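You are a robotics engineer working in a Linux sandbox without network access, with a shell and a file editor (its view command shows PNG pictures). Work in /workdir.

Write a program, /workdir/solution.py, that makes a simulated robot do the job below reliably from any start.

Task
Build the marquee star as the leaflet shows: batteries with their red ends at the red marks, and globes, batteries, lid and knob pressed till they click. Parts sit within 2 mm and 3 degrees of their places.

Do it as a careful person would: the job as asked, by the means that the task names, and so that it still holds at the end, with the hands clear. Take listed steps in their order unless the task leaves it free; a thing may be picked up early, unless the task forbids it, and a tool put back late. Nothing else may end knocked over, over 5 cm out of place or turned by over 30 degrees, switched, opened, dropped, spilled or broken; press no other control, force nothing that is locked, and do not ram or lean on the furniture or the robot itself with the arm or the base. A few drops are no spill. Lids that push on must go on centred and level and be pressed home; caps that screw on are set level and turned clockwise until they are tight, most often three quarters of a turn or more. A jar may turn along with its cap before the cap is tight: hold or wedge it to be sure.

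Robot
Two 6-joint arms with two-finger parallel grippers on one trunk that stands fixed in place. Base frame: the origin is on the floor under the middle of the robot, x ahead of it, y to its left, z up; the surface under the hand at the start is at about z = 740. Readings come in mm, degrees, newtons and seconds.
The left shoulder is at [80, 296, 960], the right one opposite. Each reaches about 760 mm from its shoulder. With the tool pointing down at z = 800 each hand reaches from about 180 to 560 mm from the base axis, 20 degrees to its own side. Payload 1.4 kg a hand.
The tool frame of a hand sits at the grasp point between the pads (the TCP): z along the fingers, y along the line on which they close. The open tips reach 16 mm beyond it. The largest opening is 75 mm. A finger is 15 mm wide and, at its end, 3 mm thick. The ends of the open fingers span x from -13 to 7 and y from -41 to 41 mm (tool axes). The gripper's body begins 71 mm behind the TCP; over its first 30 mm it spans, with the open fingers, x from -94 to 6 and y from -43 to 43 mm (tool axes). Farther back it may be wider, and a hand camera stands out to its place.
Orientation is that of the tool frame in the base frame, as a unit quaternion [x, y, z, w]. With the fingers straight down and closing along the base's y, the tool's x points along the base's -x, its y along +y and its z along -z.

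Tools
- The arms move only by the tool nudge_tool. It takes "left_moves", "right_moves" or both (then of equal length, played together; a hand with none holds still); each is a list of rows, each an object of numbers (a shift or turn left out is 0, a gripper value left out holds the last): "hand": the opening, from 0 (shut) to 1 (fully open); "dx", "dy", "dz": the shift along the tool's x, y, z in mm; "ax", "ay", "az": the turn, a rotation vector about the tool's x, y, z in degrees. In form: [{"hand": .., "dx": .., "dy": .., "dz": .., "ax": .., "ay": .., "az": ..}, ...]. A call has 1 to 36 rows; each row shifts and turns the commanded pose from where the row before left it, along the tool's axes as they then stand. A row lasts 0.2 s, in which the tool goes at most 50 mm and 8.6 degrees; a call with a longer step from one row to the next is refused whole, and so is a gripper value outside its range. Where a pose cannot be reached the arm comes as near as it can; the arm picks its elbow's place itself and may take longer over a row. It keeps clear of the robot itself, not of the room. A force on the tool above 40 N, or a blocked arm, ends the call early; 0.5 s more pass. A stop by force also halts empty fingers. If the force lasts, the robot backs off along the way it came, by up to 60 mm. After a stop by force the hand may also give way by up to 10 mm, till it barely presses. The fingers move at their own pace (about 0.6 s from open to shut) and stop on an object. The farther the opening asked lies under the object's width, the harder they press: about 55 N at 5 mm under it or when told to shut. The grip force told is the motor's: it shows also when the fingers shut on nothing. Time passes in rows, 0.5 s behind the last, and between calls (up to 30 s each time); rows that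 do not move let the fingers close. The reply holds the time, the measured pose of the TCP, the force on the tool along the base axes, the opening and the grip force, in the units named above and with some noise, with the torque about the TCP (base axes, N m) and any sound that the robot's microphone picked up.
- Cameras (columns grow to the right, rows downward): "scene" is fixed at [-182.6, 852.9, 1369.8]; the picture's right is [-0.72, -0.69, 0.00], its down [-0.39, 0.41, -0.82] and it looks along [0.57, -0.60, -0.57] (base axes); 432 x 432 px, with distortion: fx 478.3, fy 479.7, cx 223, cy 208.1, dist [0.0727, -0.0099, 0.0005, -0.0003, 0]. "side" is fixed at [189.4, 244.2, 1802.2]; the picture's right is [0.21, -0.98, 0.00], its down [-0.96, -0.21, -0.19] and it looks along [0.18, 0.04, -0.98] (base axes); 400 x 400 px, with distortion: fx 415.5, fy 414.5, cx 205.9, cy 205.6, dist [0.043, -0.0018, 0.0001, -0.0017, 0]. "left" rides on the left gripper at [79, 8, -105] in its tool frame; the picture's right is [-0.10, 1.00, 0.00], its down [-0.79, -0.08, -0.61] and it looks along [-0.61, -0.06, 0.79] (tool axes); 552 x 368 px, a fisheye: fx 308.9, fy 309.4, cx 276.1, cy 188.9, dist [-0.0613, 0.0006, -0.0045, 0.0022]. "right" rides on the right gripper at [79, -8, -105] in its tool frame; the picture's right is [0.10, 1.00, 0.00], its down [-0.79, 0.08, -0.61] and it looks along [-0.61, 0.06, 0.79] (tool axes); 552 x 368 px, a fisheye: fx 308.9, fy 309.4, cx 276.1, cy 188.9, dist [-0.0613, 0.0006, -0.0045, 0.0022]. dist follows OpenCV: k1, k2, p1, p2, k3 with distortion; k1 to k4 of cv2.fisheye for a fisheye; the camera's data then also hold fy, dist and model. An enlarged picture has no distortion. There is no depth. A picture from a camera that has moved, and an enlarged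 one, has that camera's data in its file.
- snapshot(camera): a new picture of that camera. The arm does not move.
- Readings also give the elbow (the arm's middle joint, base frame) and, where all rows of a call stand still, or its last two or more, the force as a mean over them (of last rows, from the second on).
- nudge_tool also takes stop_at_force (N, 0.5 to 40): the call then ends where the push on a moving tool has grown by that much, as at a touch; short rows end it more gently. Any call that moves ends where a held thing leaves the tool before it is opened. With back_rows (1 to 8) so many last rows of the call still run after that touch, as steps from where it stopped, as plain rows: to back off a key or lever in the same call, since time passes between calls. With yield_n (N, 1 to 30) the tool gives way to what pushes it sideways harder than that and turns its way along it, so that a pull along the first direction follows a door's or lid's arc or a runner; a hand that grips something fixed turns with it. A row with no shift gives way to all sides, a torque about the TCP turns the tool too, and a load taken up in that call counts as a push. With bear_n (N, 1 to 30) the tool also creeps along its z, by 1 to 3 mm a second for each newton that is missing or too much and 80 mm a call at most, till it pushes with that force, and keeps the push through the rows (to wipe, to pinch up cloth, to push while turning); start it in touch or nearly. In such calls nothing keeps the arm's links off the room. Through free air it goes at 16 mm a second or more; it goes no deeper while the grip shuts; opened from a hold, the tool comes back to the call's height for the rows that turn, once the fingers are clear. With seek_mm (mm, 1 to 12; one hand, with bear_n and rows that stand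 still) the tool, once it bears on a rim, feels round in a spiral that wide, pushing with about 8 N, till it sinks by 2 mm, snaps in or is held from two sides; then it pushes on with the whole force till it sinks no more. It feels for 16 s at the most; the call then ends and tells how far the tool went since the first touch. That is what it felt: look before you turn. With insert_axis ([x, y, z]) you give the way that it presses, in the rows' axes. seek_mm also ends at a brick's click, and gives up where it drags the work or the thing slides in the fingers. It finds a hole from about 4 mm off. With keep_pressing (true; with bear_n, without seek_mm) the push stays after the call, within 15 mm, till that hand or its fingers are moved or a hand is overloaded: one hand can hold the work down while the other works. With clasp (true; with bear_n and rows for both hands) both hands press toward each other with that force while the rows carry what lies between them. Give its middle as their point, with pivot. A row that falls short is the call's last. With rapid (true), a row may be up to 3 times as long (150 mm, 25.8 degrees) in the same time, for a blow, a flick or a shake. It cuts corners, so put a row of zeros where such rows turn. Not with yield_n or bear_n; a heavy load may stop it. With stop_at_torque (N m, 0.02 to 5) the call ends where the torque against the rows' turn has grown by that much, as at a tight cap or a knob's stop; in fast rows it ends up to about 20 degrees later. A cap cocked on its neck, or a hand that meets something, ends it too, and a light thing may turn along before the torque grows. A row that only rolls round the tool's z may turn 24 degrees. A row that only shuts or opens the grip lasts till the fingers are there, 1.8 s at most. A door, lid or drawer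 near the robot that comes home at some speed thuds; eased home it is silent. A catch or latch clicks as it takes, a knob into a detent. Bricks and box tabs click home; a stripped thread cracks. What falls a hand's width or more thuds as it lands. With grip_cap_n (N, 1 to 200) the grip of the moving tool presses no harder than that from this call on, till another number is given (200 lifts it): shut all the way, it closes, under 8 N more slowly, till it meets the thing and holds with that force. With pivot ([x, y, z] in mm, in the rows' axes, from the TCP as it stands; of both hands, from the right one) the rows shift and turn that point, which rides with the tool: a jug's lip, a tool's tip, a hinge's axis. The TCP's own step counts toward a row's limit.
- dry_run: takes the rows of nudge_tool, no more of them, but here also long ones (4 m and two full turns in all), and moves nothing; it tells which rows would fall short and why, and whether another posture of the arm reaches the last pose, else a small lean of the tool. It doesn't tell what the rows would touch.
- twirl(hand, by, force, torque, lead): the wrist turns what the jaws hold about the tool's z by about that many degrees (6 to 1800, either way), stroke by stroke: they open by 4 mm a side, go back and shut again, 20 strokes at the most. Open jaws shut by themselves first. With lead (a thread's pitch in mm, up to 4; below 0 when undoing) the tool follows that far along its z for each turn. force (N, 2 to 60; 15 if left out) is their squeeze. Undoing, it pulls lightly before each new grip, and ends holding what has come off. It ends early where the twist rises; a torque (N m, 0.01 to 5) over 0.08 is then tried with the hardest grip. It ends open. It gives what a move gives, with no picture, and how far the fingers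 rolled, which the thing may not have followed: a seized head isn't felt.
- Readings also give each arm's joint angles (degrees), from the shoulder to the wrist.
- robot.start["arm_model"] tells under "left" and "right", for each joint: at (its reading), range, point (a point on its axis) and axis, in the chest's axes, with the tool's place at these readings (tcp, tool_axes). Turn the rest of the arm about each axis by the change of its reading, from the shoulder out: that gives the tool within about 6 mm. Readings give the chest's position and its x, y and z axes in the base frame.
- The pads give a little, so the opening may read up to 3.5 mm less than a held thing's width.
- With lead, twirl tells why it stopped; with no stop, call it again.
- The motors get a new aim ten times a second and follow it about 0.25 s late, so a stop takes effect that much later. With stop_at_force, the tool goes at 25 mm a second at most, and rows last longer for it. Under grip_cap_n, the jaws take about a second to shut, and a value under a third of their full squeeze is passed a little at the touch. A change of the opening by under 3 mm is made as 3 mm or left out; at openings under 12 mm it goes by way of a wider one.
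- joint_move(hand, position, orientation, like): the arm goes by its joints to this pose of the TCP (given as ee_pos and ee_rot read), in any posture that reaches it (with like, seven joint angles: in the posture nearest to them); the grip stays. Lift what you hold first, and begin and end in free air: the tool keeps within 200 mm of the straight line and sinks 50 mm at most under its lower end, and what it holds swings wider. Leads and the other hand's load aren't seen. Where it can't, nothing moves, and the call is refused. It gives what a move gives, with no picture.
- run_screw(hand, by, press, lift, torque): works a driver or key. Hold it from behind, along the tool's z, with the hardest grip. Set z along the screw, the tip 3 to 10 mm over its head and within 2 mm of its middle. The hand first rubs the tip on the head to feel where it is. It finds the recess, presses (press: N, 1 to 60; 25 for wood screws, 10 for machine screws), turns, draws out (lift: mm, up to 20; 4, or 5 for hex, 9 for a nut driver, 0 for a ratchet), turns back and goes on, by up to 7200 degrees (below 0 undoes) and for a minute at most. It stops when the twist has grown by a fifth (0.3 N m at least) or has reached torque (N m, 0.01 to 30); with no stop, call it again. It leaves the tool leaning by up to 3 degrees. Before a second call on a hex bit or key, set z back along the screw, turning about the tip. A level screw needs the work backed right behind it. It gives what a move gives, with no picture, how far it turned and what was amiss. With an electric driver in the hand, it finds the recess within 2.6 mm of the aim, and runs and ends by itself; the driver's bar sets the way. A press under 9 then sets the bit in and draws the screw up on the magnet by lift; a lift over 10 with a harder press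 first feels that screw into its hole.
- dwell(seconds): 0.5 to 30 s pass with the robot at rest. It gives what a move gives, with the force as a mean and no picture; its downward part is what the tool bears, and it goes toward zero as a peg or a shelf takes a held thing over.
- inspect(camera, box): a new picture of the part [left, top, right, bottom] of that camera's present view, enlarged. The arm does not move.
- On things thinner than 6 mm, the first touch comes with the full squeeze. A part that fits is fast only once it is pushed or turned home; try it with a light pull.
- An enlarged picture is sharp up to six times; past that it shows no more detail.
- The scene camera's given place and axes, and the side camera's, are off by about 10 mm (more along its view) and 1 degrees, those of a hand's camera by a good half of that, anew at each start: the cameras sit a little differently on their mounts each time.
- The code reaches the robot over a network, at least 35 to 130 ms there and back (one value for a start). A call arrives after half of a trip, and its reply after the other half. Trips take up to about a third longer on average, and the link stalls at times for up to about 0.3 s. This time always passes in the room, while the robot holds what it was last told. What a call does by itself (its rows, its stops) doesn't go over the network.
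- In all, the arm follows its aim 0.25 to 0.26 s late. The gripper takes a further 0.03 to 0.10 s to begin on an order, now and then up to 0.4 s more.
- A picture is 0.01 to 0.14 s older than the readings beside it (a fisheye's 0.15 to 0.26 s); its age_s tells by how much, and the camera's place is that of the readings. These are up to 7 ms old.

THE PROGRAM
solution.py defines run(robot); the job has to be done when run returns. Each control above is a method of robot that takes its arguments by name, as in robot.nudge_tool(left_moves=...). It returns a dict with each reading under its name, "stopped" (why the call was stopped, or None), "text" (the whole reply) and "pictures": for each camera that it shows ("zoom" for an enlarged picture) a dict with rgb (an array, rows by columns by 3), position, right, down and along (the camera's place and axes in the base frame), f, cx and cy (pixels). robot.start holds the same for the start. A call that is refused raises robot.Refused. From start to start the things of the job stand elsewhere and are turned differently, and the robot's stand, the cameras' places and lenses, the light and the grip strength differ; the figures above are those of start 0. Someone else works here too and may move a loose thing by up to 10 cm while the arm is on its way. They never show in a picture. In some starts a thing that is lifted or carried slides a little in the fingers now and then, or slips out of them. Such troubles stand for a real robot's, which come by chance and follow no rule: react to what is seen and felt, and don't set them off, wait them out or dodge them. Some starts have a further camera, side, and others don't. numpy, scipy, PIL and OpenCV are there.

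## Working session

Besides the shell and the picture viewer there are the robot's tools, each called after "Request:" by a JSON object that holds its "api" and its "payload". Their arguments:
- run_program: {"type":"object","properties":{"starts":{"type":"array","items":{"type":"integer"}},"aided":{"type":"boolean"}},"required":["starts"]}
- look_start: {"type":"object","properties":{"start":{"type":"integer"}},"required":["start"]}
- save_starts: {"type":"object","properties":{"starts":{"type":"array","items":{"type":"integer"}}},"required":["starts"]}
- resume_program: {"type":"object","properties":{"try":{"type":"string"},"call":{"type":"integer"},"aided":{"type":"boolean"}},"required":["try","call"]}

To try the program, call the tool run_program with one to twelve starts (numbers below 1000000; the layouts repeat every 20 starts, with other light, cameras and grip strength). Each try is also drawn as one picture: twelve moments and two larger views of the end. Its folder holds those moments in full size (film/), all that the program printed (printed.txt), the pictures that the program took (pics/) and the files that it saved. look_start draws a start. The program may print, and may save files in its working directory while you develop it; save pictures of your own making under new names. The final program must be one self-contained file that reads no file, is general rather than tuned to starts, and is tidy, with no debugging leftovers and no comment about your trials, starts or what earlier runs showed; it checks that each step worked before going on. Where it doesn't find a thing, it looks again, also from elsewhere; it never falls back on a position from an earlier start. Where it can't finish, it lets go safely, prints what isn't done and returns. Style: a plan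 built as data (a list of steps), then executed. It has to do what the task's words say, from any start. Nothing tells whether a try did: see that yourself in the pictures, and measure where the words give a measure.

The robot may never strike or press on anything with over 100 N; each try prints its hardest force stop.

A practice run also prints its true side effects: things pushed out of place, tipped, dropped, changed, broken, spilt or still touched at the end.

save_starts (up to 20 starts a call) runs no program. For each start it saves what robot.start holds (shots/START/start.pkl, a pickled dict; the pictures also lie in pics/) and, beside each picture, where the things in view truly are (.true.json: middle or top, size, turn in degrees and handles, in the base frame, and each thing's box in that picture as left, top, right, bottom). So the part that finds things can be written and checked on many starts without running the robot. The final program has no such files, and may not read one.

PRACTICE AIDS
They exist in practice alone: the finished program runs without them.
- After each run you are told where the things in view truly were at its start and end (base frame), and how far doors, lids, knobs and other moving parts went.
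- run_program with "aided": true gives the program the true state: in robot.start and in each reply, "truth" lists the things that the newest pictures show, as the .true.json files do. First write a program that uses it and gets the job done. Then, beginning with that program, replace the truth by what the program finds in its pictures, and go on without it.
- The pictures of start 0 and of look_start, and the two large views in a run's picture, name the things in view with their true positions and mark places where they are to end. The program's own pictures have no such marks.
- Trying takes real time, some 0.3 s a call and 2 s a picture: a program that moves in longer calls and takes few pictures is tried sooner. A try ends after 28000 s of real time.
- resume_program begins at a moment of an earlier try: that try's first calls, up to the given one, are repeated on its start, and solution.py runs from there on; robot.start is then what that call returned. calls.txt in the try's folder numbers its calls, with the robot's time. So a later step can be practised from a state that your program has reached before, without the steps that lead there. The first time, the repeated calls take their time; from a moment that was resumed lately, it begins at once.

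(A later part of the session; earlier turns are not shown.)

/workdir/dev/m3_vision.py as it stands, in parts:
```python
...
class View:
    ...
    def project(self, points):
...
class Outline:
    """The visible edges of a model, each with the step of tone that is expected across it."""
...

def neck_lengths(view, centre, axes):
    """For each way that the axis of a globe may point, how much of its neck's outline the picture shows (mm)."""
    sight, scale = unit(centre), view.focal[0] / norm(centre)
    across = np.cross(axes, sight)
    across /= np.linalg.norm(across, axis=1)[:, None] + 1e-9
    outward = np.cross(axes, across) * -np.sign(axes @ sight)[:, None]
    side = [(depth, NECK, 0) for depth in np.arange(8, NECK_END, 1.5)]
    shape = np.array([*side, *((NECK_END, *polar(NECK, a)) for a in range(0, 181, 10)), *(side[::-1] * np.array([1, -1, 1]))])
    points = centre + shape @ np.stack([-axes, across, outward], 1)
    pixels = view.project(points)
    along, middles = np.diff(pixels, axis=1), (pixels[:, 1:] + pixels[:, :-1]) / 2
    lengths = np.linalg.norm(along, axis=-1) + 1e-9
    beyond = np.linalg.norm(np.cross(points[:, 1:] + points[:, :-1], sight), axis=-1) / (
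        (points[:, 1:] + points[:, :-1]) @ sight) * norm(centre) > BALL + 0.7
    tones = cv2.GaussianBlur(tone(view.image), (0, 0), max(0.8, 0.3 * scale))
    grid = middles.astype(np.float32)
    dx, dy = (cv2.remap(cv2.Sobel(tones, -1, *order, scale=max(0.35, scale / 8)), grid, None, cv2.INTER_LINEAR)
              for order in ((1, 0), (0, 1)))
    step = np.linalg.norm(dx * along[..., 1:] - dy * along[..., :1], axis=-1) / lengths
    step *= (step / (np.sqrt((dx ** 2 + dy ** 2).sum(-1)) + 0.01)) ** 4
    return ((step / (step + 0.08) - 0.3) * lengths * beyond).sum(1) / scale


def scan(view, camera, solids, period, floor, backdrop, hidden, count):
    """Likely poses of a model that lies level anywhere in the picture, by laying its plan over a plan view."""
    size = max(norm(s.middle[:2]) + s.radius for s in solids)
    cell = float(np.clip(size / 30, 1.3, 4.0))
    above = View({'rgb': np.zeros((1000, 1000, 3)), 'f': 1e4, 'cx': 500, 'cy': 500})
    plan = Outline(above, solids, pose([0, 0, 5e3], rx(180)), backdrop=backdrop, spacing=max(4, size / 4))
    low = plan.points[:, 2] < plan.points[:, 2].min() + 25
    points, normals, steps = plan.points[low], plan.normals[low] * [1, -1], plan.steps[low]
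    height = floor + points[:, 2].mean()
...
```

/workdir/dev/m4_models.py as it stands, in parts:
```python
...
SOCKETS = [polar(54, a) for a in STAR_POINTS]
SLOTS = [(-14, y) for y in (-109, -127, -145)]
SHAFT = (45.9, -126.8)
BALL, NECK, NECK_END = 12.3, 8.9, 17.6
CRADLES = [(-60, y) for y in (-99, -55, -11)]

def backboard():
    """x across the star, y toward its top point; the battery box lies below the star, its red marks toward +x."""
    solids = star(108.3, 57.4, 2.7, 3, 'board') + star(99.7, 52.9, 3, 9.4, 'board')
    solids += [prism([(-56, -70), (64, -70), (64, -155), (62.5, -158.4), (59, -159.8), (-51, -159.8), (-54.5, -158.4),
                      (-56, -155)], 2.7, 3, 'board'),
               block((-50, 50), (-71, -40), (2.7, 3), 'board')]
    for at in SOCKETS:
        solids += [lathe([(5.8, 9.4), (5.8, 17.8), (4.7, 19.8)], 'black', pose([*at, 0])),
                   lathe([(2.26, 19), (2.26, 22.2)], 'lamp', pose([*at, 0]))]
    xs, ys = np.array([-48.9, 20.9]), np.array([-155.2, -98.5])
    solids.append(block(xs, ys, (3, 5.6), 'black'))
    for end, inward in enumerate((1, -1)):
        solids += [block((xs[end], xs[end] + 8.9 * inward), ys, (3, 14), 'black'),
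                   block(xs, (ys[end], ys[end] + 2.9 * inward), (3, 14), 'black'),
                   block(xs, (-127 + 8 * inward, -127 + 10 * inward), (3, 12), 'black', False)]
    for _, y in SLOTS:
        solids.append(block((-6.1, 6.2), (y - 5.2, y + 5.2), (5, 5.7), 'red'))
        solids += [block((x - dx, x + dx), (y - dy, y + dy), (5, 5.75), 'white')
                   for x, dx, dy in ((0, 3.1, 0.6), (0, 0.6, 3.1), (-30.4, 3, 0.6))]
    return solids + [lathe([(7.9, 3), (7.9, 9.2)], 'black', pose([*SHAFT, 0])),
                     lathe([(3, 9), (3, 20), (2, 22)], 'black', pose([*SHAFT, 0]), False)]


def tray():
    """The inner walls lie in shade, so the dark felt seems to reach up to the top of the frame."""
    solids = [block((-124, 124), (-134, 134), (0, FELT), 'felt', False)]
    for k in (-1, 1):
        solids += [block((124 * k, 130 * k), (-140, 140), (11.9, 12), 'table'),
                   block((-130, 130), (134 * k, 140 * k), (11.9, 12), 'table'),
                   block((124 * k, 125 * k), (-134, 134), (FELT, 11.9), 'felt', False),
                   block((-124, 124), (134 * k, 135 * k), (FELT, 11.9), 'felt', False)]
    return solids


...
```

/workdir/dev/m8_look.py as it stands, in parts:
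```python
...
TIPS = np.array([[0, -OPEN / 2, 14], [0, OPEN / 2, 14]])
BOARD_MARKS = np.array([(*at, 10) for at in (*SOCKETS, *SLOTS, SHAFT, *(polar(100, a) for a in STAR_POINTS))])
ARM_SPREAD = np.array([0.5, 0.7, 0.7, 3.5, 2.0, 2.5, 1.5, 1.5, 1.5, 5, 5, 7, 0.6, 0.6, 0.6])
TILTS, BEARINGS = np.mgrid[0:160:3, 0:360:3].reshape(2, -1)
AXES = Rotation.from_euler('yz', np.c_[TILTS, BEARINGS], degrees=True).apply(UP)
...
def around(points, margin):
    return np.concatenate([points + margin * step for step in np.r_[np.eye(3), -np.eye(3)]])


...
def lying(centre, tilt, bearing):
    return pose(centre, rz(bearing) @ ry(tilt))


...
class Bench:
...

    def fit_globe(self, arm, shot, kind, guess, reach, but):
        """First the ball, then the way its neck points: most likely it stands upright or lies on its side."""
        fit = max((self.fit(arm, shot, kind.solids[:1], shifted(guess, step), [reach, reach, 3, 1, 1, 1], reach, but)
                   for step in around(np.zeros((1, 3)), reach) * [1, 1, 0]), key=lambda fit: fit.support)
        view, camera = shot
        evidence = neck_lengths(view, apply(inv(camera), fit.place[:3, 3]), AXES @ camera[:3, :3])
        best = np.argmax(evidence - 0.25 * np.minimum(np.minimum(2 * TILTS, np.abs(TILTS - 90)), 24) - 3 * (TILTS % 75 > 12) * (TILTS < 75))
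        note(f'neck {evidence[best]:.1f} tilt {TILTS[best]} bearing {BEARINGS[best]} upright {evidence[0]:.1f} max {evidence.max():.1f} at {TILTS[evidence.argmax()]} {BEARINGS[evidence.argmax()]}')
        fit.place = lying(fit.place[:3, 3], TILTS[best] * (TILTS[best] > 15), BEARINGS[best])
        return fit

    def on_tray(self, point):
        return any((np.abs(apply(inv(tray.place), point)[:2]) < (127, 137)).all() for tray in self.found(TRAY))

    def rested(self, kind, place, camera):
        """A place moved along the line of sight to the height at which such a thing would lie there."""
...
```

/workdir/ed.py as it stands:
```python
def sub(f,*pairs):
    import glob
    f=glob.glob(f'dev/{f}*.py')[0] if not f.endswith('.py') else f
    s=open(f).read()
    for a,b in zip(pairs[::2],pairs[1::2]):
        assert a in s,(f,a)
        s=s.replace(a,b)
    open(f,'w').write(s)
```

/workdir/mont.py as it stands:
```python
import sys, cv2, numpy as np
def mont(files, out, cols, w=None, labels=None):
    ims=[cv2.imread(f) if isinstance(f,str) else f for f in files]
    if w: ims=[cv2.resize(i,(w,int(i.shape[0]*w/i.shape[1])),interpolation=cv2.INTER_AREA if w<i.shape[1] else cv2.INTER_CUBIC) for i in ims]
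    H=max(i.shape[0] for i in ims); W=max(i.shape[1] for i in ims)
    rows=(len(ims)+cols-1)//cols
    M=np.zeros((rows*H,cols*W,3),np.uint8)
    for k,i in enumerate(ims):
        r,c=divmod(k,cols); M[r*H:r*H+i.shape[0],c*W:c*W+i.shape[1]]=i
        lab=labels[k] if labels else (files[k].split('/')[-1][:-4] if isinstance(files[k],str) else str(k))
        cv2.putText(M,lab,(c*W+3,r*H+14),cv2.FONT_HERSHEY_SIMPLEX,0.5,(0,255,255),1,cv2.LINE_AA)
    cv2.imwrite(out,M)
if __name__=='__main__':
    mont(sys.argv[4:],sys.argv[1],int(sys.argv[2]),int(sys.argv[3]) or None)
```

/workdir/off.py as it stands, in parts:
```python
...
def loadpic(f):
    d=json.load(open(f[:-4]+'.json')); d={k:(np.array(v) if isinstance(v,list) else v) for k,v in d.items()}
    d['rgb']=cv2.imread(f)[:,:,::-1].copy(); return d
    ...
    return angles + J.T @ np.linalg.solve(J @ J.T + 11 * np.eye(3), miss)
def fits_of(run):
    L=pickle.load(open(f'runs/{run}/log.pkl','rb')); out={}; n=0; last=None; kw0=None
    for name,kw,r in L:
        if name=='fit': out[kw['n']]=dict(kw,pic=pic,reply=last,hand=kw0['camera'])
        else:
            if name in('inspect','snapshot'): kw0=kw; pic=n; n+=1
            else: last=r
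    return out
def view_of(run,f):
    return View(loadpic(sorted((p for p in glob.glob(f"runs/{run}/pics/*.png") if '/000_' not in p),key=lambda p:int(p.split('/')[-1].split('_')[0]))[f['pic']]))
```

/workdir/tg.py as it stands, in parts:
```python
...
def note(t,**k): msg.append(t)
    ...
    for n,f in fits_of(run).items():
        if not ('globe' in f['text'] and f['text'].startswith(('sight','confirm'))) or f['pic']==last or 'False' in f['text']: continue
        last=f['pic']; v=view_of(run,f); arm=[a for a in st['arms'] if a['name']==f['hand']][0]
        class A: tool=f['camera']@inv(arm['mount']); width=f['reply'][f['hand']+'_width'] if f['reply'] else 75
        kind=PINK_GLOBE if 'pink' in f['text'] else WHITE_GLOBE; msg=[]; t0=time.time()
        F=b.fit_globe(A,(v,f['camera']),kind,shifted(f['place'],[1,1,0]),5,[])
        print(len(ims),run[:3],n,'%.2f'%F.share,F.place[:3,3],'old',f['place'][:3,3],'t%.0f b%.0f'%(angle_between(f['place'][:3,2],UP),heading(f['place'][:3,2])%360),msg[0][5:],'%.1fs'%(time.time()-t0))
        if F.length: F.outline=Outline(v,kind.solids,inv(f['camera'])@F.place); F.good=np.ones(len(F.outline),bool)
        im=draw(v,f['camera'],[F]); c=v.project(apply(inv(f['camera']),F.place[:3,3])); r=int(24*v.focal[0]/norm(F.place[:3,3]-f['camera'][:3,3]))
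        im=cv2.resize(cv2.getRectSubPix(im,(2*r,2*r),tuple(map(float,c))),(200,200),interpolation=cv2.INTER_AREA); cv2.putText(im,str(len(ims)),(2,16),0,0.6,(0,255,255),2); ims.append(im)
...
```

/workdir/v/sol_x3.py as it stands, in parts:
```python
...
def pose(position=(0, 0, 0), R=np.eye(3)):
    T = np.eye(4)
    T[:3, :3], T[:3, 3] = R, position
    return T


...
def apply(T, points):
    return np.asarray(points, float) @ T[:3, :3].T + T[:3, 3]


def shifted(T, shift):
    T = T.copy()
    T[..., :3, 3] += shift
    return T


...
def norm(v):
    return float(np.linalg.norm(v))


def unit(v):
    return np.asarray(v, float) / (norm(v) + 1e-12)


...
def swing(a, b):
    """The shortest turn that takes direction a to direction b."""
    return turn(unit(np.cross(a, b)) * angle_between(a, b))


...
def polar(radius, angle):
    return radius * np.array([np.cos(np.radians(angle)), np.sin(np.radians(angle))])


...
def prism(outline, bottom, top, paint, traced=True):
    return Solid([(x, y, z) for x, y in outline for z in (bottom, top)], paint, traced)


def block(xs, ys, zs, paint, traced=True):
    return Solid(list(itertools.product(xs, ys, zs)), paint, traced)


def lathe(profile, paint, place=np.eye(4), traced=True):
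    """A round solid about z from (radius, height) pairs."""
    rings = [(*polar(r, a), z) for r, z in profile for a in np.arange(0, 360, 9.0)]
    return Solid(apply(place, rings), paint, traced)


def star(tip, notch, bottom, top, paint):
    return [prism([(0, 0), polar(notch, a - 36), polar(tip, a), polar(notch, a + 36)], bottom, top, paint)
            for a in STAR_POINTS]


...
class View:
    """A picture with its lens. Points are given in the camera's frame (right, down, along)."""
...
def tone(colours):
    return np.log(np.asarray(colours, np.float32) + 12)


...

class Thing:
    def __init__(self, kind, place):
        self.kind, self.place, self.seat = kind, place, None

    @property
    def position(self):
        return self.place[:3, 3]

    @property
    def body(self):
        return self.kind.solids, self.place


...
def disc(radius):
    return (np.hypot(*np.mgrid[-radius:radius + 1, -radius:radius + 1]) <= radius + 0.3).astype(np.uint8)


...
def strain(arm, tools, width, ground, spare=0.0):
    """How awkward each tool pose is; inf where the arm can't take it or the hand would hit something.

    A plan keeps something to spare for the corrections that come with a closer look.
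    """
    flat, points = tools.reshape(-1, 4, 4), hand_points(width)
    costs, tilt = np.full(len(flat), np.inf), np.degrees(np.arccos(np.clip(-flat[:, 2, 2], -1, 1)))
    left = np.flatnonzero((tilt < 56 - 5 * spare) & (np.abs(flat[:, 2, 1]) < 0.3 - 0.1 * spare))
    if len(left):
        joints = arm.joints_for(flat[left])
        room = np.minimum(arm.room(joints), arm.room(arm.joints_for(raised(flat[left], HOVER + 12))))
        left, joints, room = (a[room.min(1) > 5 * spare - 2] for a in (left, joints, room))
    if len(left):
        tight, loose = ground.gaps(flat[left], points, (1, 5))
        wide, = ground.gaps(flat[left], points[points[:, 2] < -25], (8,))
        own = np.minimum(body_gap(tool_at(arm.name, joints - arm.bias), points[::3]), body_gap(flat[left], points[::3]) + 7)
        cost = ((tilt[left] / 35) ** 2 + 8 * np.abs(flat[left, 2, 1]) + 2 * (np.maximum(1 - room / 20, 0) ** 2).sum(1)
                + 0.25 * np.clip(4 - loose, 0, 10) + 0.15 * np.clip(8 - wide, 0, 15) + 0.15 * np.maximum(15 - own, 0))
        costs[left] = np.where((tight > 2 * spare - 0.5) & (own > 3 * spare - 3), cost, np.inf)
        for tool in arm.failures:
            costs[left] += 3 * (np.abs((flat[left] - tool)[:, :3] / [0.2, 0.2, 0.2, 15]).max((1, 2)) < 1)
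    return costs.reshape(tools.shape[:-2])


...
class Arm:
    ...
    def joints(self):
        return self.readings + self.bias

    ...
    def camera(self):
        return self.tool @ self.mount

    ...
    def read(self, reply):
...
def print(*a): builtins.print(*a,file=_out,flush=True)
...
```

View /workdir/v/a.png

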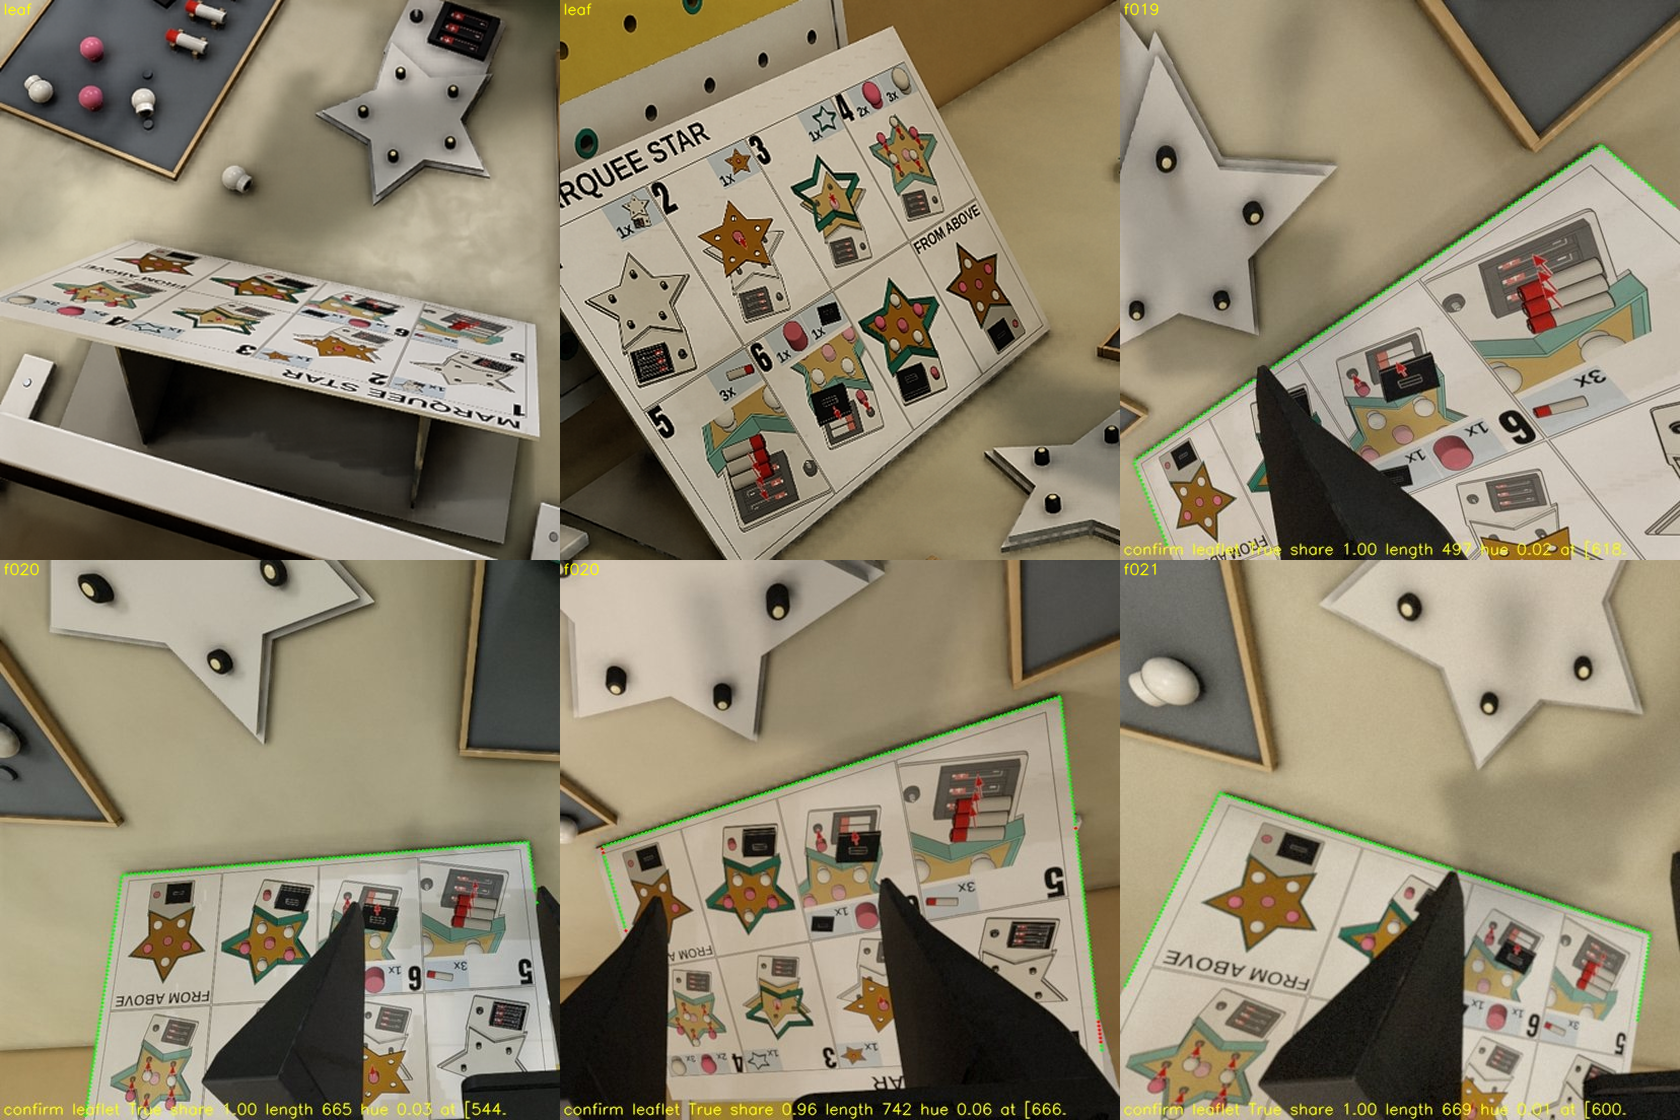

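```bash
cd /workdir; ls runs/018_start3/pics | grep png | tr '\n' ' ' | cut -c1-900; echo; ls runs/018_start3/pics | wc -l; ls runs/018_start3 | tr '\n' ' ' | cut -c1-600; python3 - <<'E'
import pickle
L=pickle.load(open('runs/018_start3/log.pkl','rb'))
print(sum(n in('inspect','snapshot') for n,k,r in L))
r=[r for n,k,r in L if n=='inspect'][0]; print(r.keys(), r['pictures'])
r=[r for n,k,r in L if n=='nudge_tool'][0]; print(r['text'], r['pictures'])
E
cat runs/018_start3/pics/$(ls runs/018_start3/pics | grep json | tail -1)
```

```text
137_zoom.png 139_zoom.png 145_zoom.png 146_zoom.png 149_zoom.png 158_zoom.png 159_zoom.png 164_zoom.png 166_zoom.png 169_zoom.png 171_zoom.png 173_zoom.png 181_zoom.png 191_zoom.png 195_zoom.png 198_zoom.png 200_zoom.png 202_zoom.png 209_zoom.png 218_zoom.png 223_zoom.png 224_zoom.png 226_zoom.png 237_zoom.png 248_zoom.png 249_zoom.png 253_zoom.png 260_zoom.png 269_zoom.png 275_zoom.png 276_zoom.png 281_zoom.png 292_zoom.png 293_zoom.png 298_zoom.png 305_zoom.png 314_zoom.png 319_zoom.png 327_zoom.png 332_zoom.png 333_zoom.png 339_zoom.png 

84
c2.pkl c3.pkl c4.pkl calls.txt f001.jpg f002.jpg f003.jpg f004.jpg f005.jpg f006.jpg f007.jpg f008.jpg f009.jpg f010.jpg f011.jpg f012.jpg f013.jpg f014.jpg f015.jpg f016.jpg f017.jpg f018.jpg f019.jpg f020.jpg f021.jpg f022.jpg f023.jpg f024.jpg f025.jpg f026.jpg f027.jpg f028.jpg f029.jpg f030.jpg f031.jpg f032.jpg f033.jpg f034.jpg f035.jpg f036.jpg f037.jpg f038.jpg f039.jpg f040.jpg f041.jpg f042.jpg f043.jpg f044.jpg f045.jpg f046.jpg f047.jpg f048.jpg film film.png log.pkl out.txt pics printed.txt solution.py 
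41
dict_keys(['stopped', 'text', '0.78 times; it has an f, cx and cy of its own', 'pictures']) {'zoom': {'position': array([408.6, 366.5, 917.4]), 'right': array([-0.9612,  0.2665, -0.0707]), 'down': array([0.1625, 0.7549, 0.6355]), 'along': array([ 0.2228,  0.5993, -0.7689]), 'f': 240.1, 'cx': 402.0, 'cy': 288.8, 'age_s': 0.241}}
time_s: 235.4
left_ee_pos: [437.1, 445.2, 816.4]
left_ee_rot: [-0.643, 0.765, -0.02, 0.034]
left_wrist_force: [-0.4, -0.5, 1.7]
left_mean force: [-0.59, -0.05, 1.03]
left_wrist_torque: [-0.03, -0.03, -0.06]
left_width: 28.3
left_grip_force: 0.1
left_joint angles: [-26.6, 38.3, 0.0, 91.4, 46.1, 88.7, 53.6]
left_elbow: [224.0, 381.9, 1167.1]
right_ee_pos: [217.2, -523.9, 945.5]
right_ee_rot: [0.456, 0.889, -0.029, 0.034]
right_wrist_force: [0.6, 0.3, 0.4]
right_mean force: [0.39, -0.75, 0.04]
right_wrist_torque: [-0.02, -0.03, -0.02]
right_width: 75.0
right_grip_force: 0.1
right_joint angles: [-54.2, 5.8, 0.0, 105.7, 63.6, 91.2, -0.1]
right_elbow: [87.2, -337.9, 1223.0]
left joints allow a turn about the tool's z of: [180.0, -60.0]
chest position: [0.1, -0.0, 960.1]
chest axes: [[1.0, 0.0, 0.0], [0.0, 1.0, 0.0], [0.0, 0.0, 1.0]] {}
{"position": [410.8, 24.5, 886.6], "right": [-0.0544, 0.9983, -0.0222], "down": [0.6499, 0.0524, 0.7582], "along": [0.758, 0.0268, -0.6517], "f": 864.6, "cx": 244.3, "cy": 397.9, "age_s": 0.239}
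```

```bash
cd /workdir; python3 - <<'E'
exec(open('ed.py').read())
s=open('off.py').read()
i=s.index('def fits_of')
s=s[:i]+'''def fits_of(run):
    L=pickle.load(open(f'runs/{run}/log.pkl','rb')); out={}; last=None; kw0=None; pic=None; tr=None
    for name,kw,r in L:
        if name=='fit': out[kw['n']]=dict(kw,pic=pic,reply=last,hand=kw0['camera'],truth=tr)
        elif name in('inspect','snapshot'): kw0=kw; pic=list(r['pictures'].values())[0]; tr=r.get('truth')
        elif r: last=r
    return out
def view_of(run,f):
    p=f['pic']
    if 'jpg' in p: return View(dict(p,rgb=cv2.imdecode(p['jpg'],1)))
    for q in glob.glob(f"runs/{run}/pics/*.json"):
        d=json.load(open(q))
        if 'f' in d and all(np.allclose(d[k],p[k]) for k in('f','cx','cy','position')): return View(loadpic(q[:-5]+'.png'))
'''
open('off.py','w').write(s)
sub('tg.py',"or f['pic']==last","or f['pic'] is last","v=view_of(run,f); arm","v=view_of(run,f)\n        if v is None: continue\n        arm")
sub('m3','''    tones = cv2.GaussianBlur(tone(view.image), (0, 0), max(0.8, 0.3 * scale))
    grid = middles.astype(np.float32)
    dx, dy = (cv2.remap(cv2.Sobel(tones, -1, *order, scale=max(0.35, scale / 8)), grid, None, cv2.INTER_LINEAR)
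              for order in ((1, 0), (0, 1)))
    step = np.linalg.norm(dx * along[..., 1:] - dy * along[..., :1], axis=-1) / lengths
    step *= (step / (np.sqrt((dx ** 2 + dy ** 2).sum(-1)) + 0.01)) ** 4
    return ((step / (step + 0.08) - 0.3) * lengths * beyond).sum(1) / scale
''','''    turns = np.rint(np.arctan2(along[..., 0], -along[..., 1]) / np.pi * 16).astype(int) % 16
    columns, rows = np.clip(np.rint(middles), 0, view.size - 1).astype(int).transpose(2, 0, 1)
    step = sharp_edges(view, max(1.0, 0.2 * scale))[turns, rows, columns]
    return ((step / (step + SOFT) - BASE) * lengths * beyond).sum(1) / scale
''','def neck_lengths','''SOFT, BASE = 0.03, 0.25
def sharp_edges(view, blur):
    """For 16 directions, the steps of tone that are crisp. The soft edge of a shadow doesn't count."""
    fine, coarse = ([cv2.Sobel(cv2.GaussianBlur(tone(view.image), (0, 0), width), -1, *order, scale=blur / 3)
                     for order in ((1, 0), (0, 1))] for width in (blur, 3.5 * blur))
    dx, dy = (a - b for a, b in zip(fine, coarse))
    crisp = np.linalg.norm(np.hypot(*fine), axis=-1) > np.linalg.norm(np.hypot(*coarse), axis=-1)
    size, maps = np.linalg.norm(np.hypot(dx, dy), axis=-1) + 1e-4, []
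    for angle in np.arange(16) * 180 / 16:
        step = np.linalg.norm(dx * float(polar(1, angle)[0]) + dy * float(polar(1, angle)[1]), axis=-1)
        maps.append(cv2.dilate(step * (step / size) ** 10 * crisp, disc(round(1.5 * blur))))
    return np.array(maps)


def neck_lengths''')
E
python3 tg.py
```

```text
0 018 8 0.76 [ 557.75 -101.76  757.22] old [ 557.74 -101.78  757.32] t92 b49 27.3 tilt 90 bearing 48 upright 9.8 max 28.3 at 81 48 0.5s
1 018 9 0.83 [ 566.54 -357.97  753.21] old [ 565.95 -357.81  754.05] t131 b148 20.3 tilt 132 bearing 147 upright -0.3 max 20.3 at 132 147 0.4s
2 018 10 0.88 [ 565.37 -357.77  750.98] old [ 565.42 -357.79  750.93] t99 b158 19.8 tilt 132 bearing 147 upright 2.9 max 19.8 at 132 147 0.3s
3 018 11 0.81 [ 566.66 -358.46  749.91] old [ 566.57 -358.43  749.94] t83 b162 23.4 tilt 138 bearing 147 upright 3.3 max 23.4 at 138 147 0.4s
4 018 12 0.82 [ 565.4  -358.34  754.1 ] old [ 565.45 -358.35  754.06] t87 b159 20.9 tilt 132 bearing 147 upright 1.6 max 20.9 at 132 147 0.4s
5 018 14 0.79 [466.79 -92.95 759.47] old [467.15 -93.3  759.09] t80 b303 26.5 tilt 84 bearing 303 upright 7.5 max 28.0 at 75 303 0.4s
6 018 15 0.77 [468.85 -91.07 758.51] old [468.81 -91.04 758.86] t91 b303 25.8 tilt 90 bearing 303 upright 0.0 max 26.3 at 96 303 0.4s
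7 018 16 0.87 [469.01 -92.32 758.02] old [469.24 -92.63 758.28] t76 b302 7.7 tilt 90 bearing 72 upright 2.9 max 9.8 at 69 198 0.4s
8 018 17 0.96 [469.01 -91.93 757.95] old [469.07 -92.   758.05] t55 b302 11.5 tilt 90 bearing 174 upright 2.7 max 14.2 at 108 162 0.3s
9 018 18 1.00 [469.48 -92.44 758.29] old [469.43 -92.37 758.12] t75 b302 18.7 tilt 90 bearing 300 upright 5.4 max 21.6 at 78 303 0.4s
10 018 20 0.94 [460.39 -83.97 764.08] old [460.51 -84.19 763.83] t0 b0 18.6 tilt 0 bearing 24 upright 18.6 max 19.7 at 114 300 0.3s
11 018 30 0.81 [ 527.03 -202.88  757.35] old [ 526.97 -202.83  757.4 ] t90 b138 13.9 tilt 90 bearing 138 upright 7.2 max 14.5 at 135 324 0.4s
12 018 32 0.97 [350.47 -11.79 756.36] old [350.26 -11.79 756.66] t55 b177 15.0 tilt 3 bearing 327 upright 12.9 max 17.5 at 129 357 0.3s
13 018 40 0.74 [ 594.86 -162.28  757.46] old [ 594.84 -162.28  757.53] t93 b358 27.3 tilt 90 bearing 357 upright 10.9 max 27.3 at 78 357 0.4s
14 018 42 0.69 [ 458.95 -180.36  757.87] old [ 458.96 -180.36  757.88] t90 b90 16.0 tilt 3 bearing 21 upright 9.3 max 17.1 at 12 66 0.5s
15 018 44 0.93 [363.38 -18.87 755.77] old [363.65 -18.87 755.24] t0 b0 16.9 tilt 3 bearing 15 upright 15.0 max 18.2 at 120 354 0.3s
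16 017 1 0.77 [553.24 -67.93 750.95] old [552.84 -68.26 751.32] t94 b218 19.0 tilt 87 bearing 57 upright 15.2 max 20.9 at 60 57 0.5s
17 017 4 0.91 [452.43 -72.44 767.8 ] old [452.71 -72.95 767.27] t0 b0 19.8 tilt 0 bearing 24 upright 19.8 max 21.0 at 105 297 0.4s
18 017 15 0.74 [455.06  -3.74 761.01] old [455.75  -4.18 759.95] t92 b332 25.1 tilt 90 bearing 333 upright 7.4 max 25.9 at 81 333 0.5s
19 017 16 0.03 [442.95   2.51 757.69] old [446.37  -4.   758.29] t92 b332 12.4 tilt 90 bearing 129 upright 3.2 max 14.1 at 135 105 0.4s
20 013 30 0.77 [457.16   3.43 758.62] old [458.72  -0.83 755.2 ] t86 b334 44.0 tilt 90 bearing 333 upright 23.7 max 46.2 at 81 339 0.4s
21 013 31 0.78 [512.74  49.94 758.56] old [514.18  47.74 756.81] t88 b104 31.2 tilt 93 bearing 102 upright 3.6 max 32.5 at 159 9 0.5s
22 013 32 0.85 [475.67  49.48 756.7 ] old [480.59  39.92 748.22] t128 b279 34.9 tilt 81 bearing 297 upright 29.9 max 35.3 at 66 297 0.4s
23 013 33 0.81 [501.49 130.24 760.12] old [501.95 129.77 759.38] t92 b54 30.5 tilt 90 bearing 57 upright 9.8 max 31.0 at 111 36 0.3s
24 013 34 0.86 [554.79 -60.78 757.97] old [555.78 -62.99 756.48] t93 b217 38.8 tilt 90 bearing 210 upright 2.4 max 39.4 at 99 225 0.3s
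25 013 29 0.76 [ 524.59 -197.52  760.48] old [ 523.86 -196.87  761.37] t88 b139 25.1 tilt 90 bearing 138 upright 3.6 max 26.1 at 96 138 0.4s
26 013 30 0.73 [ 589.64 -158.22  760.04] old [ 589.23 -157.97  760.45] t92 b357 26.6 tilt 87 bearing 0 upright 11.5 max 26.6 at 87 0 0.5s
27 013 34 0.78 [ 556.1  -103.95  760.74] old [ 555.41 -103.97  761.92] t85 b50 28.6 tilt 90 bearing 48 upright 6.0 max 28.7 at 93 48 0.5s
28 013 36 0.76 [ 607.36 -107.1   763.07] old [ 606.21 -107.21  764.5 ] t83 b64 26.4 tilt 90 bearing 60 upright 4.9 max 26.5 at 93 60 0.5s
29 013 43 0.81 [ 564.47 -359.88  756.44] old [ 563.99 -360.12  756.97] t119 b159 19.1 tilt 93 bearing 174 upright -0.8 max 23.2 at 135 144 0.3s
30 013 29 1.00 [480.3  -52.34 759.79] old [480.6  -52.94 759.19] t95 b123 42.3 tilt 99 bearing 123 upright 9.4 max 42.3 at 99 123 0.4s
31 013 34 0.75 [ 445.03 -203.82  755.76] old [ 444.96 -203.83  755.94] t93 b9 25.1 tilt 90 bearing 9 upright -1.3 max 26.1 at 81 9 0.5s
32 013 38 0.79 [ 399.58 -137.5   756.11] old [ 398.72 -138.33  758.05] t86 b111 24.9 tilt 90 bearing 111 upright 0.5 max 24.9 at 87 111 0.5s
33 013 51 0.71 [ 566.47 -176.47  748.65] old [ 565.85 -175.41  749.73] t86 b271 43.0 tilt 87 bearing 270 upright 22.2 max 44.0 at 75 264 0.4s
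34 013 28 0.77 [403.73 -11.74 758.94] old [403.92 -12.24 758.63] t88 b356 51.6 tilt 90 bearing 354 upright 18.9 max 52.0 at 93 351 0.4s
35 013 33 0.84 [ 442.95 -124.86  759.82] old [ 442.69 -124.82  760.15] t89 b154 21.6 tilt 90 bearing 153 upright 8.7 max 22.6 at 102 150 0.3s
36 013 34 0.74 [ 372.46 -113.71  759.74] old [ 371.88 -113.7   760.97] t82 b8 24.9 tilt 90 bearing 9 upright 6.4 max 24.9 at 90 9 0.6s
37 013 35 0.96 [370.72 -73.82 764.19] old [370.55 -73.86 764.56] t0 b0 14.0 tilt 0 bearing 3 upright 14.0 max 14.8 at 129 12 0.5s
38 013 41 0.79 [ 405.08 -228.72  758.72] old [ 405.09 -228.69  758.6 ] t92 b356 31.0 tilt 90 bearing 357 upright 0.0 max 31.5 at 93 357 0.6s
```

View /workdir/v/a.png

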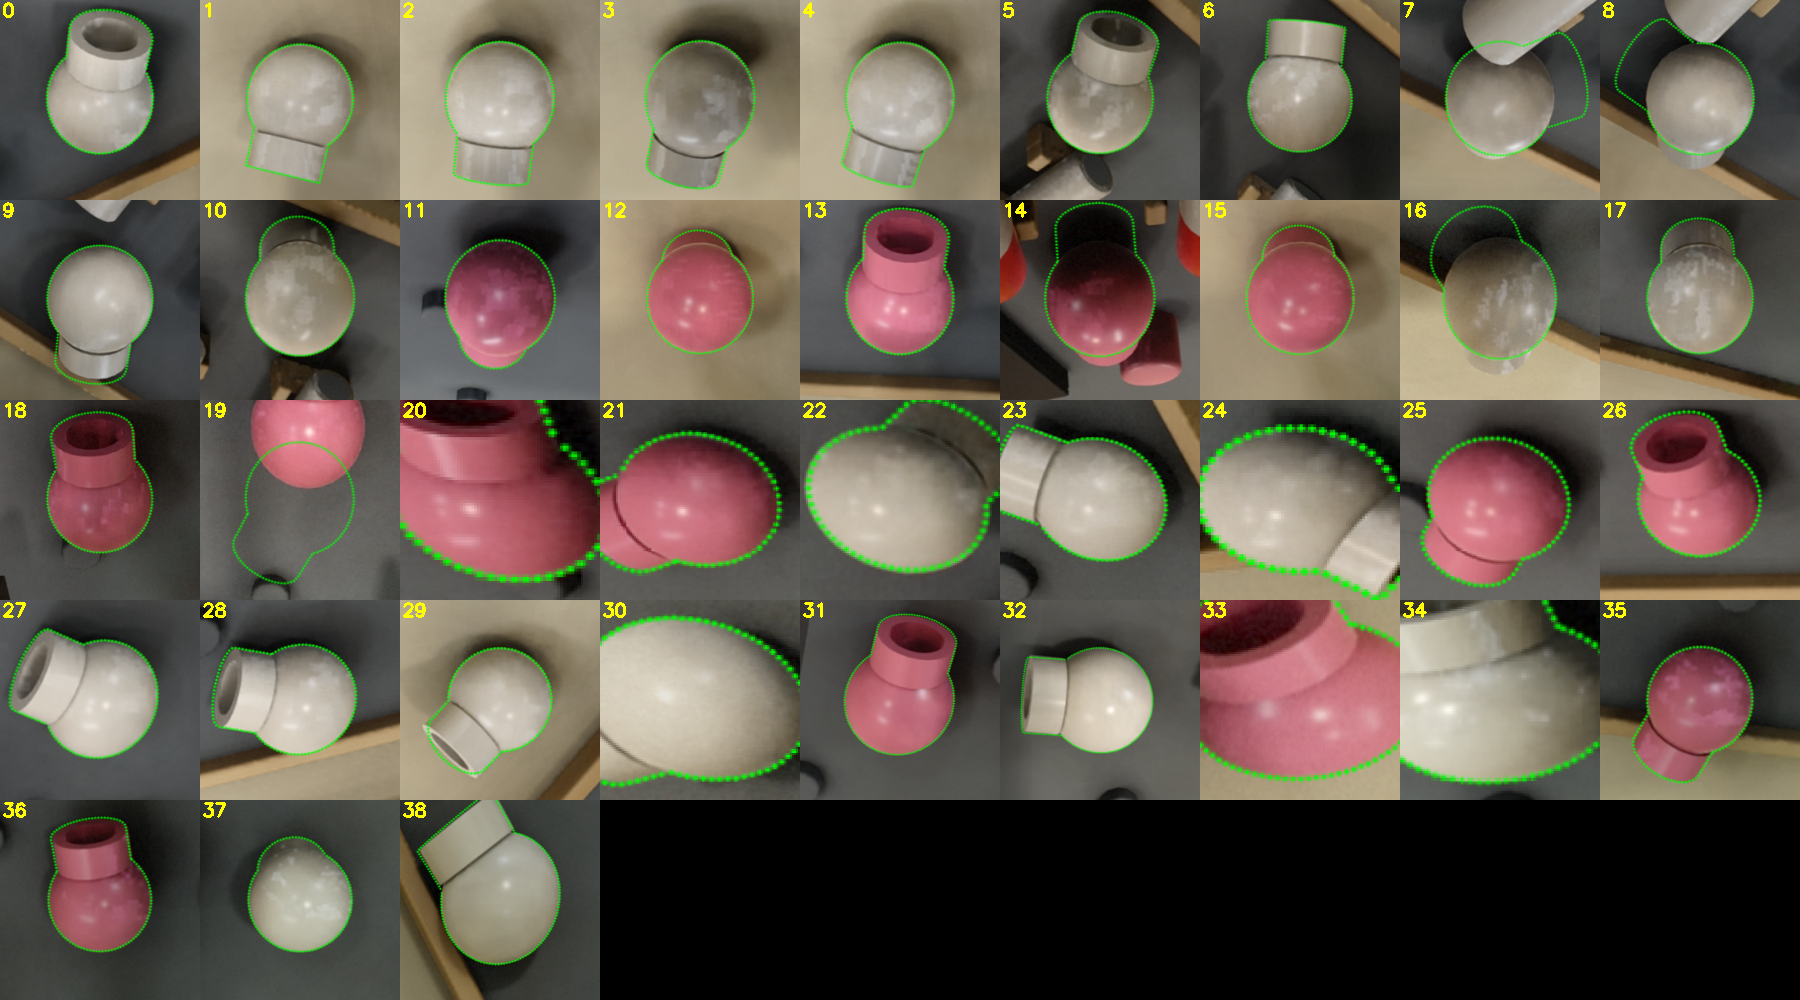

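```bash
cd /workdir; python3 - <<'E'
exec(open('ed.py').read())
s=open('dev/m3_vision.py').read()
i,j=s.index('SOFT, BASE'),s.index('def scan(')
s=s[:i]+'''def sharp_edges(view, blur):
    """For 16 directions, the steps of tone that are crisp. The soft edge of a shadow doesn't count."""
    fine, coarse = ([cv2.Sobel(cv2.GaussianBlur(tone(view.image), (0, 0), width), -1, *order, scale=blur / 3)
                     for order in ((1, 0), (0, 1))] for width in (blur, 3.5 * blur))
    dx, dy = (a - b for a, b in zip(fine, coarse))
    crisp = np.linalg.norm(np.hypot(*fine), axis=-1) > np.linalg.norm(np.hypot(*coarse), axis=-1)
    size, maps = np.linalg.norm(np.hypot(dx, dy), axis=-1) + 1e-4, []
    for cos, sin in polar(1, np.arange(16) * 180 / 16).T.tolist():
        step = np.linalg.norm(dx * cos + dy * sin, axis=-1)
        maps.append(cv2.dilate(step * (step / size) ** 10 * crisp, disc(round(1.5 * blur))))
    return np.array(maps)


def neck_evidence(view, centre, axes):
    """For each way that the axis of a globe may point, how much of its neck's edges the picture shows (mm)."""
    def arc(depth, radius, start, end):
        return [(depth, *polar(radius, a)) for a in range(start, end + 1, 12)]

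    sight, scale = unit(centre), norm(view.project(centre + swing(UP, centre)[:, 0]) - view.project(centre))
    across = np.cross(axes, sight)
    across /= np.linalg.norm(across, axis=1)[:, None] + 1e-9
    frames, total = np.stack([-axes, across, np.cross(axes, across)], 1), 0
    edges, facing = sharp_edges(view, max(1.0, 0.2 * scale)), axes @ sight > 0.15
    sides = [[(depth, side, 0) for depth in np.linspace(NECK_START, NECK_END, 6)] for side in (-NECK, NECK)]
    for line, shown in [*((side, True) for side in sides), (arc(NECK_START, NECK, 0, 180), True),
                        (arc(NECK_END, NECK, 0, 180), True), (arc(NECK_END, NECK, 180, 360), facing),
                        (arc(NECK_END, BORE, 0, 360), facing)]:
        points = centre + np.array(line) @ frames
        pixels, middles = view.project(points), (points[:, 1:] + points[:, :-1]) / 2
        along = np.diff(pixels, axis=1)
        off = np.linalg.norm(np.cross(middles, sight), axis=-1) / (middles @ sight) * norm(centre) - BALL
        seen = (off > 0.8) | ((off < -0.8) & ((middles - centre) @ sight < 0))
        turns = np.rint(np.arctan2(along[..., 0], -along[..., 1]) / np.pi * 16).astype(int) % 16
        columns, rows = np.clip((pixels[:, 1:] + pixels[:, :-1] + 1) // 2, 0, view.size - 1).astype(int).T
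        step = edges[turns, rows.T, columns.T]
        total += ((step / (step + 0.03) - 0.28) * np.linalg.norm(along, axis=-1) * seen).sum(1) * shown
    return total / scale


'''+s[j:]
open('dev/m3_vision.py','w').write(s)
s=open('dev/m4_models.py').read()
i,j=s.index('def backboard'),s.index('def tray')
s=s[:i]+'''def backboard():
    """x across the star, y toward its top point; the battery box lies below the star, its red marks toward +x."""
    solids = star(108.3, 57.4, 4.7, 5, 'board') + star(99.7, 52.9, 5, 11.4, 'board')
    solids += [prism([(-56, -70), (64, -70), (64, -155), (62.5, -158.4), (59, -159.8), (-51, -159.8), (-54.5, -158.4),
                      (-56, -155)], 4.7, 5, 'board'),
               block((-50, 50), (-71, -40), (4.7, 5), 'board')]
    for at in SOCKETS:
        solids += [lathe([(5.8, 11.4), (5.8, 19.8), (4.7, 21.8)], 'black', pose([*at, 0])),
                   lathe([(2.26, 21), (2.26, 24.2)], 'lamp', pose([*at, 0]))]
    xs, ys = np.array([-48.9, 20.9]), np.array([-155.2, -98.5])
    solids.append(block(xs, ys, (5, 7.6), 'black'))
    for end, inward in enumerate((1, -1)):
        solids += [block((xs[end], xs[end] + 8.9 * inward), ys, (5, 16), 'black'),
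                   block(xs, (ys[end], ys[end] + 2.9 * inward), (5, 16), 'black'),
                   block(xs, (-127 + 8 * inward, -127 + 10 * inward), (5, 14), 'black', False)]
    for _, y in SLOTS:
        solids.append(block((-6.1, 6.2), (y - 5.2, y + 5.2), (7, 7.7), 'red'))
        solids += [block((x - dx, x + dx), (y - dy, y + dy), (7, 7.75), 'white')
                   for x, dx, dy in ((0, 3.1, 0.6), (0, 0.6, 3.1), (-30.4, 3, 0.6))]
    return solids + [lathe([(7.9, 5), (7.9, 11.2)], 'black', pose([*SHAFT, 0])),
                     lathe([(3, 11), (3, 22), (2, 24)], 'black', pose([*SHAFT, 0]), False)]


'''+s[j:]
open('dev/m4_models.py','w').write(s)
sub('m4','BALL, NECK, NECK_END = 12.3, 8.9, 17.6','BALL, NECK, BORE, NECK_START, NECK_END = 12.3, 8.9, 6.0, 8.5, 17.6')
sub('m6','        self.kind, self.place, self.seat = kind, place, None','        self.kind, self.place, self.seat, self.necks = kind, place, None, np.zeros(1)',
 'class Thing:\n','class Thing:\n    """seat is its pose on the backboard once it is built in; necks tells for a globe how likely each axis is."""\n\n',
 """                + 0.25 * np.clip(4 - loose""","""                + (np.maximum(62 - joints[:, 2], 0) / 12) ** 2
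                + 0.25 * np.clip(4 - loose""")
s=open('dev/m8_look.py').read()
i,j=s.index('    def fit_globe'),s.index('    def on_tray')
s=s[:i]+'''    def fit_globe(self, arm, shot, kind, guess, reach, but):
        """First the ball, then the way its neck points, from this picture and what was known before."""
        ball = max((self.fit(arm, shot, kind.solids[:1], shifted(guess, step), [reach, reach, 3, 1, 1, 1], reach, but)
                    for step in around(np.zeros((1, 3)), reach)[[0, 1, 2, 3, 4]] * [1, 1, 0]), key=lambda fit: fit.support)
        centre, (view, camera) = ball.place[:3, 3], shot
        necks = neck_evidence(view, apply(inv(camera), centre), AXES @ camera[:3, :3])
        necks += sum(np.maximum(thing.necks - thing.necks.max(), -14) for thing in but)
        best = np.argmax(necks - ODDITY)
        note(f'neck {necks[best]:.1f} tilt {TILTS[best]} bearing {BEARINGS[best]} upright {necks[0]:.1f} rival {(necks - ODDITY)[AXES @ AXES[best] < 0.85].max():.1f}')
        guess = lying(centre, TILTS[best] * (TILTS[best] > 15), BEARINGS[best])
        fit = self.fit(arm, shot, kind.solids, guess, [2, 2, 2, 1, 1, 1], 2, but)
        fit.place, fit.necks = pose(fit.place[:3, 3], guess[:3, :3]), necks
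        return fit

'''+s[j:]
open('dev/m8_look.py','w').write(s)
sub('m8','(*at, 10) for at in (*SOCKETS','(*at, 12) for at in (*SOCKETS','TILTS, BEARINGS = np.mgrid[0:160:3','TILTS, BEARINGS = np.mgrid[0:181:3',
'HOME = ','ODDITY = np.where((TILTS > 12) & (TILTS < 72), 9, 0.25 * np.minimum(np.minimum(2 * TILTS, np.abs(TILTS - 90)), 24))\nHOME = ')
sub('tg.py',"        if F.length: F.outline=Outline(v,kind.solids,inv(f['camera'])@F.place); F.good=np.ones(len(F.outline),bool)\n","")
E
python3 tg.py | cut -c1-170 | sed 's/old \[[^]]*\]//'
```

```text
0 018 8 1.00 [ 558.33 -100.96  756.05]  t92 b49 70.2 tilt 90 bearing 48 upright 10.1 rival 26.8 0.5s
1 018 9 0.98 [ 566.82 -358.01  752.72]  t131 b148 38.2 tilt 135 bearing 147 upright -0.4 rival 20.4 0.5s
2 018 10 0.77 [ 565.58 -357.85  750.8 ]  t99 b158 28.7 tilt 120 bearing 336 upright 2.2 rival 20.7 0.5s
3 018 11 0.77 [ 567.77 -358.99  749.88]  t83 b162 38.0 tilt 102 bearing 342 upright 3.0 rival 21.8 0.5s
4 018 12 0.67 [ 565.12 -358.29  754.36]  t87 b159 29.8 tilt 117 bearing 342 upright 0.1 rival 21.5 0.4s
5 018 14 1.00 [467.81 -93.86 758.21]  t80 b303 64.4 tilt 78 bearing 303 upright 6.5 rival 27.9 0.5s
6 018 15 0.95 [468.72 -90.96 759.38]  t91 b303 33.9 tilt 90 bearing 303 upright 0.0 rival 17.0 0.5s
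7 018 16 0.85 [469.07 -92.4  758.09]  t76 b302 23.6 tilt 129 bearing 129 upright 1.4 rival 16.9 0.4s
8 018 17 0.63 [469.15 -92.07 758.13]  t55 b302 20.7 tilt 90 bearing 174 upright 2.0 rival 16.5 0.4s
9 018 18 0.78 [469.51 -92.47 758.38]  t75 b302 27.2 tilt 126 bearing 297 upright 4.0 rival 18.0 0.4s
10 018 20 0.61 [460.43 -84.04 764.02]  t0 b0 37.0 tilt 93 bearing 300 upright 16.3 rival 33.8 0.5s
11 018 30 0.80 [ 527.03 -202.87  757.35]  t90 b138 49.8 tilt 117 bearing 324 upright 5.1 rival 30.7 0.5s
12 018 32 0.80 [350.84 -11.82 755.78]  t55 b177 30.0 tilt 126 bearing 357 upright 11.2 rival 16.5 0.4s
13 018 40 1.00 [ 595.94 -162.29  756.27]  t93 b358 68.5 tilt 90 bearing 357 upright 10.1 rival 27.5 0.5s
14 018 42 0.70 [ 458.95 -180.44  757.84]  t90 b90 50.2 tilt 120 bearing 267 upright 6.5 rival 41.7 0.5s
15 018 44 0.78 [363.17 -18.89 756.07]  t0 b0 34.1 tilt 123 bearing 354 upright 13.4 rival 16.9 0.4s
16 017 1 0.53 [552.79 -68.22 751.14]  t94 b218 46.4 tilt 96 bearing 18 upright 11.9 rival 41.8 0.5s
17 017 4 0.65 [452.48 -72.52 767.76]  t0 b0 43.3 tilt 90 bearing 303 upright 18.1 rival 32.5 0.4s
18 017 15 1.00 [455.96  -4.32 759.63]  t92 b332 65.6 tilt 90 bearing 333 upright 3.2 rival 35.2 0.5s
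19 017 16 0.02 [442.76   3.1  757.52]  t92 b332 29.9 tilt 168 bearing 84 upright 3.2 rival 22.6 0.5s
20 013 30 0.97 [457.02   3.78 758.93]  t86 b334 58.4 tilt 93 bearing 330 upright 9.4 rival 39.6 0.5s
21 013 31 0.49 [512.65  50.06 758.72]  t88 b104 34.7 tilt 105 bearing 297 upright 2.6 rival 26.9 0.5s
22 013 32 0.94 [474.72  51.28 758.61]  t128 b279 39.4 tilt 93 bearing 297 upright 16.6 rival 34.0 0.4s
23 013 33 0.60 [501.79 129.92 759.65]  t92 b54 34.9 tilt 75 bearing 282 upright 6.7 rival 29.1 0.3s
24 013 34 0.88 [554.83 -61.   757.87]  t93 b217 51.2 tilt 96 bearing 222 upright -0.1 rival 40.4 0.4s
25 013 29 0.45 [ 524.98 -197.93  760.19]  t88 b139 31.8 tilt 99 bearing 312 upright 2.2 rival 21.9 0.5s
26 013 30 0.98 [ 590.27 -158.56  759.48]  t92 b357 62.2 tilt 90 bearing 357 upright 8.3 rival 34.5 0.5s
27 013 34 1.00 [ 557.63 -103.74  758.34]  t85 b50 65.9 tilt 90 bearing 48 upright 6.0 rival 19.7 0.5s
28 013 36 0.96 [ 610.14 -106.87  759.67]  t83 b64 62.2 tilt 90 bearing 60 upright 3.3 rival 22.3 0.4s
29 013 43 0.98 [ 565.41 -359.32  755.2 ]  t119 b159 61.1 tilt 132 bearing 147 upright -1.4 rival 28.5 0.4s
30 013 29 0.59 [480.5  -52.79 759.32]  t95 b123 26.7 tilt 102 bearing 6 upright 2.3 rival 19.8 0.4s
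31 013 34 1.00 [ 446.5  -203.64  753.67]  t93 b9 57.9 tilt 90 bearing 9 upright 1.0 rival 17.3 0.5s
32 013 38 1.00 [ 400.66 -136.52  753.73]  t86 b111 59.0 tilt 90 bearing 108 upright 0.3 rival 18.7 0.6s
33 013 51 0.86 [ 566.01 -175.62  749.37]  t86 b271 52.8 tilt 90 bearing 273 upright 7.6 rival 28.3 0.5s
34 013 28 0.98 [404.19 -12.8  758.27]  t88 b356 59.3 tilt 90 bearing 351 upright 6.3 rival 40.5 0.5s
35 013 33 0.65 [ 442.78 -124.86  760.14]  t89 b154 36.7 tilt 129 bearing 342 upright 8.7 rival 28.8 0.4s
36 013 34 1.00 [ 374.27 -113.73  756.12]  t82 b8 61.1 tilt 90 bearing 9 upright 6.3 rival 32.8 0.5s
37 013 35 0.67 [370.69 -73.83 764.3 ]  t0 b0 24.6 tilt 93 bearing 48 upright 12.5 rival 23.6 0.4s
38 013 41 0.99 [ 405.15 -228.58  757.96]  t92 b356 35.8 tilt 90 bearing 357 upright 0.0 rival 27.3 0.6s
```

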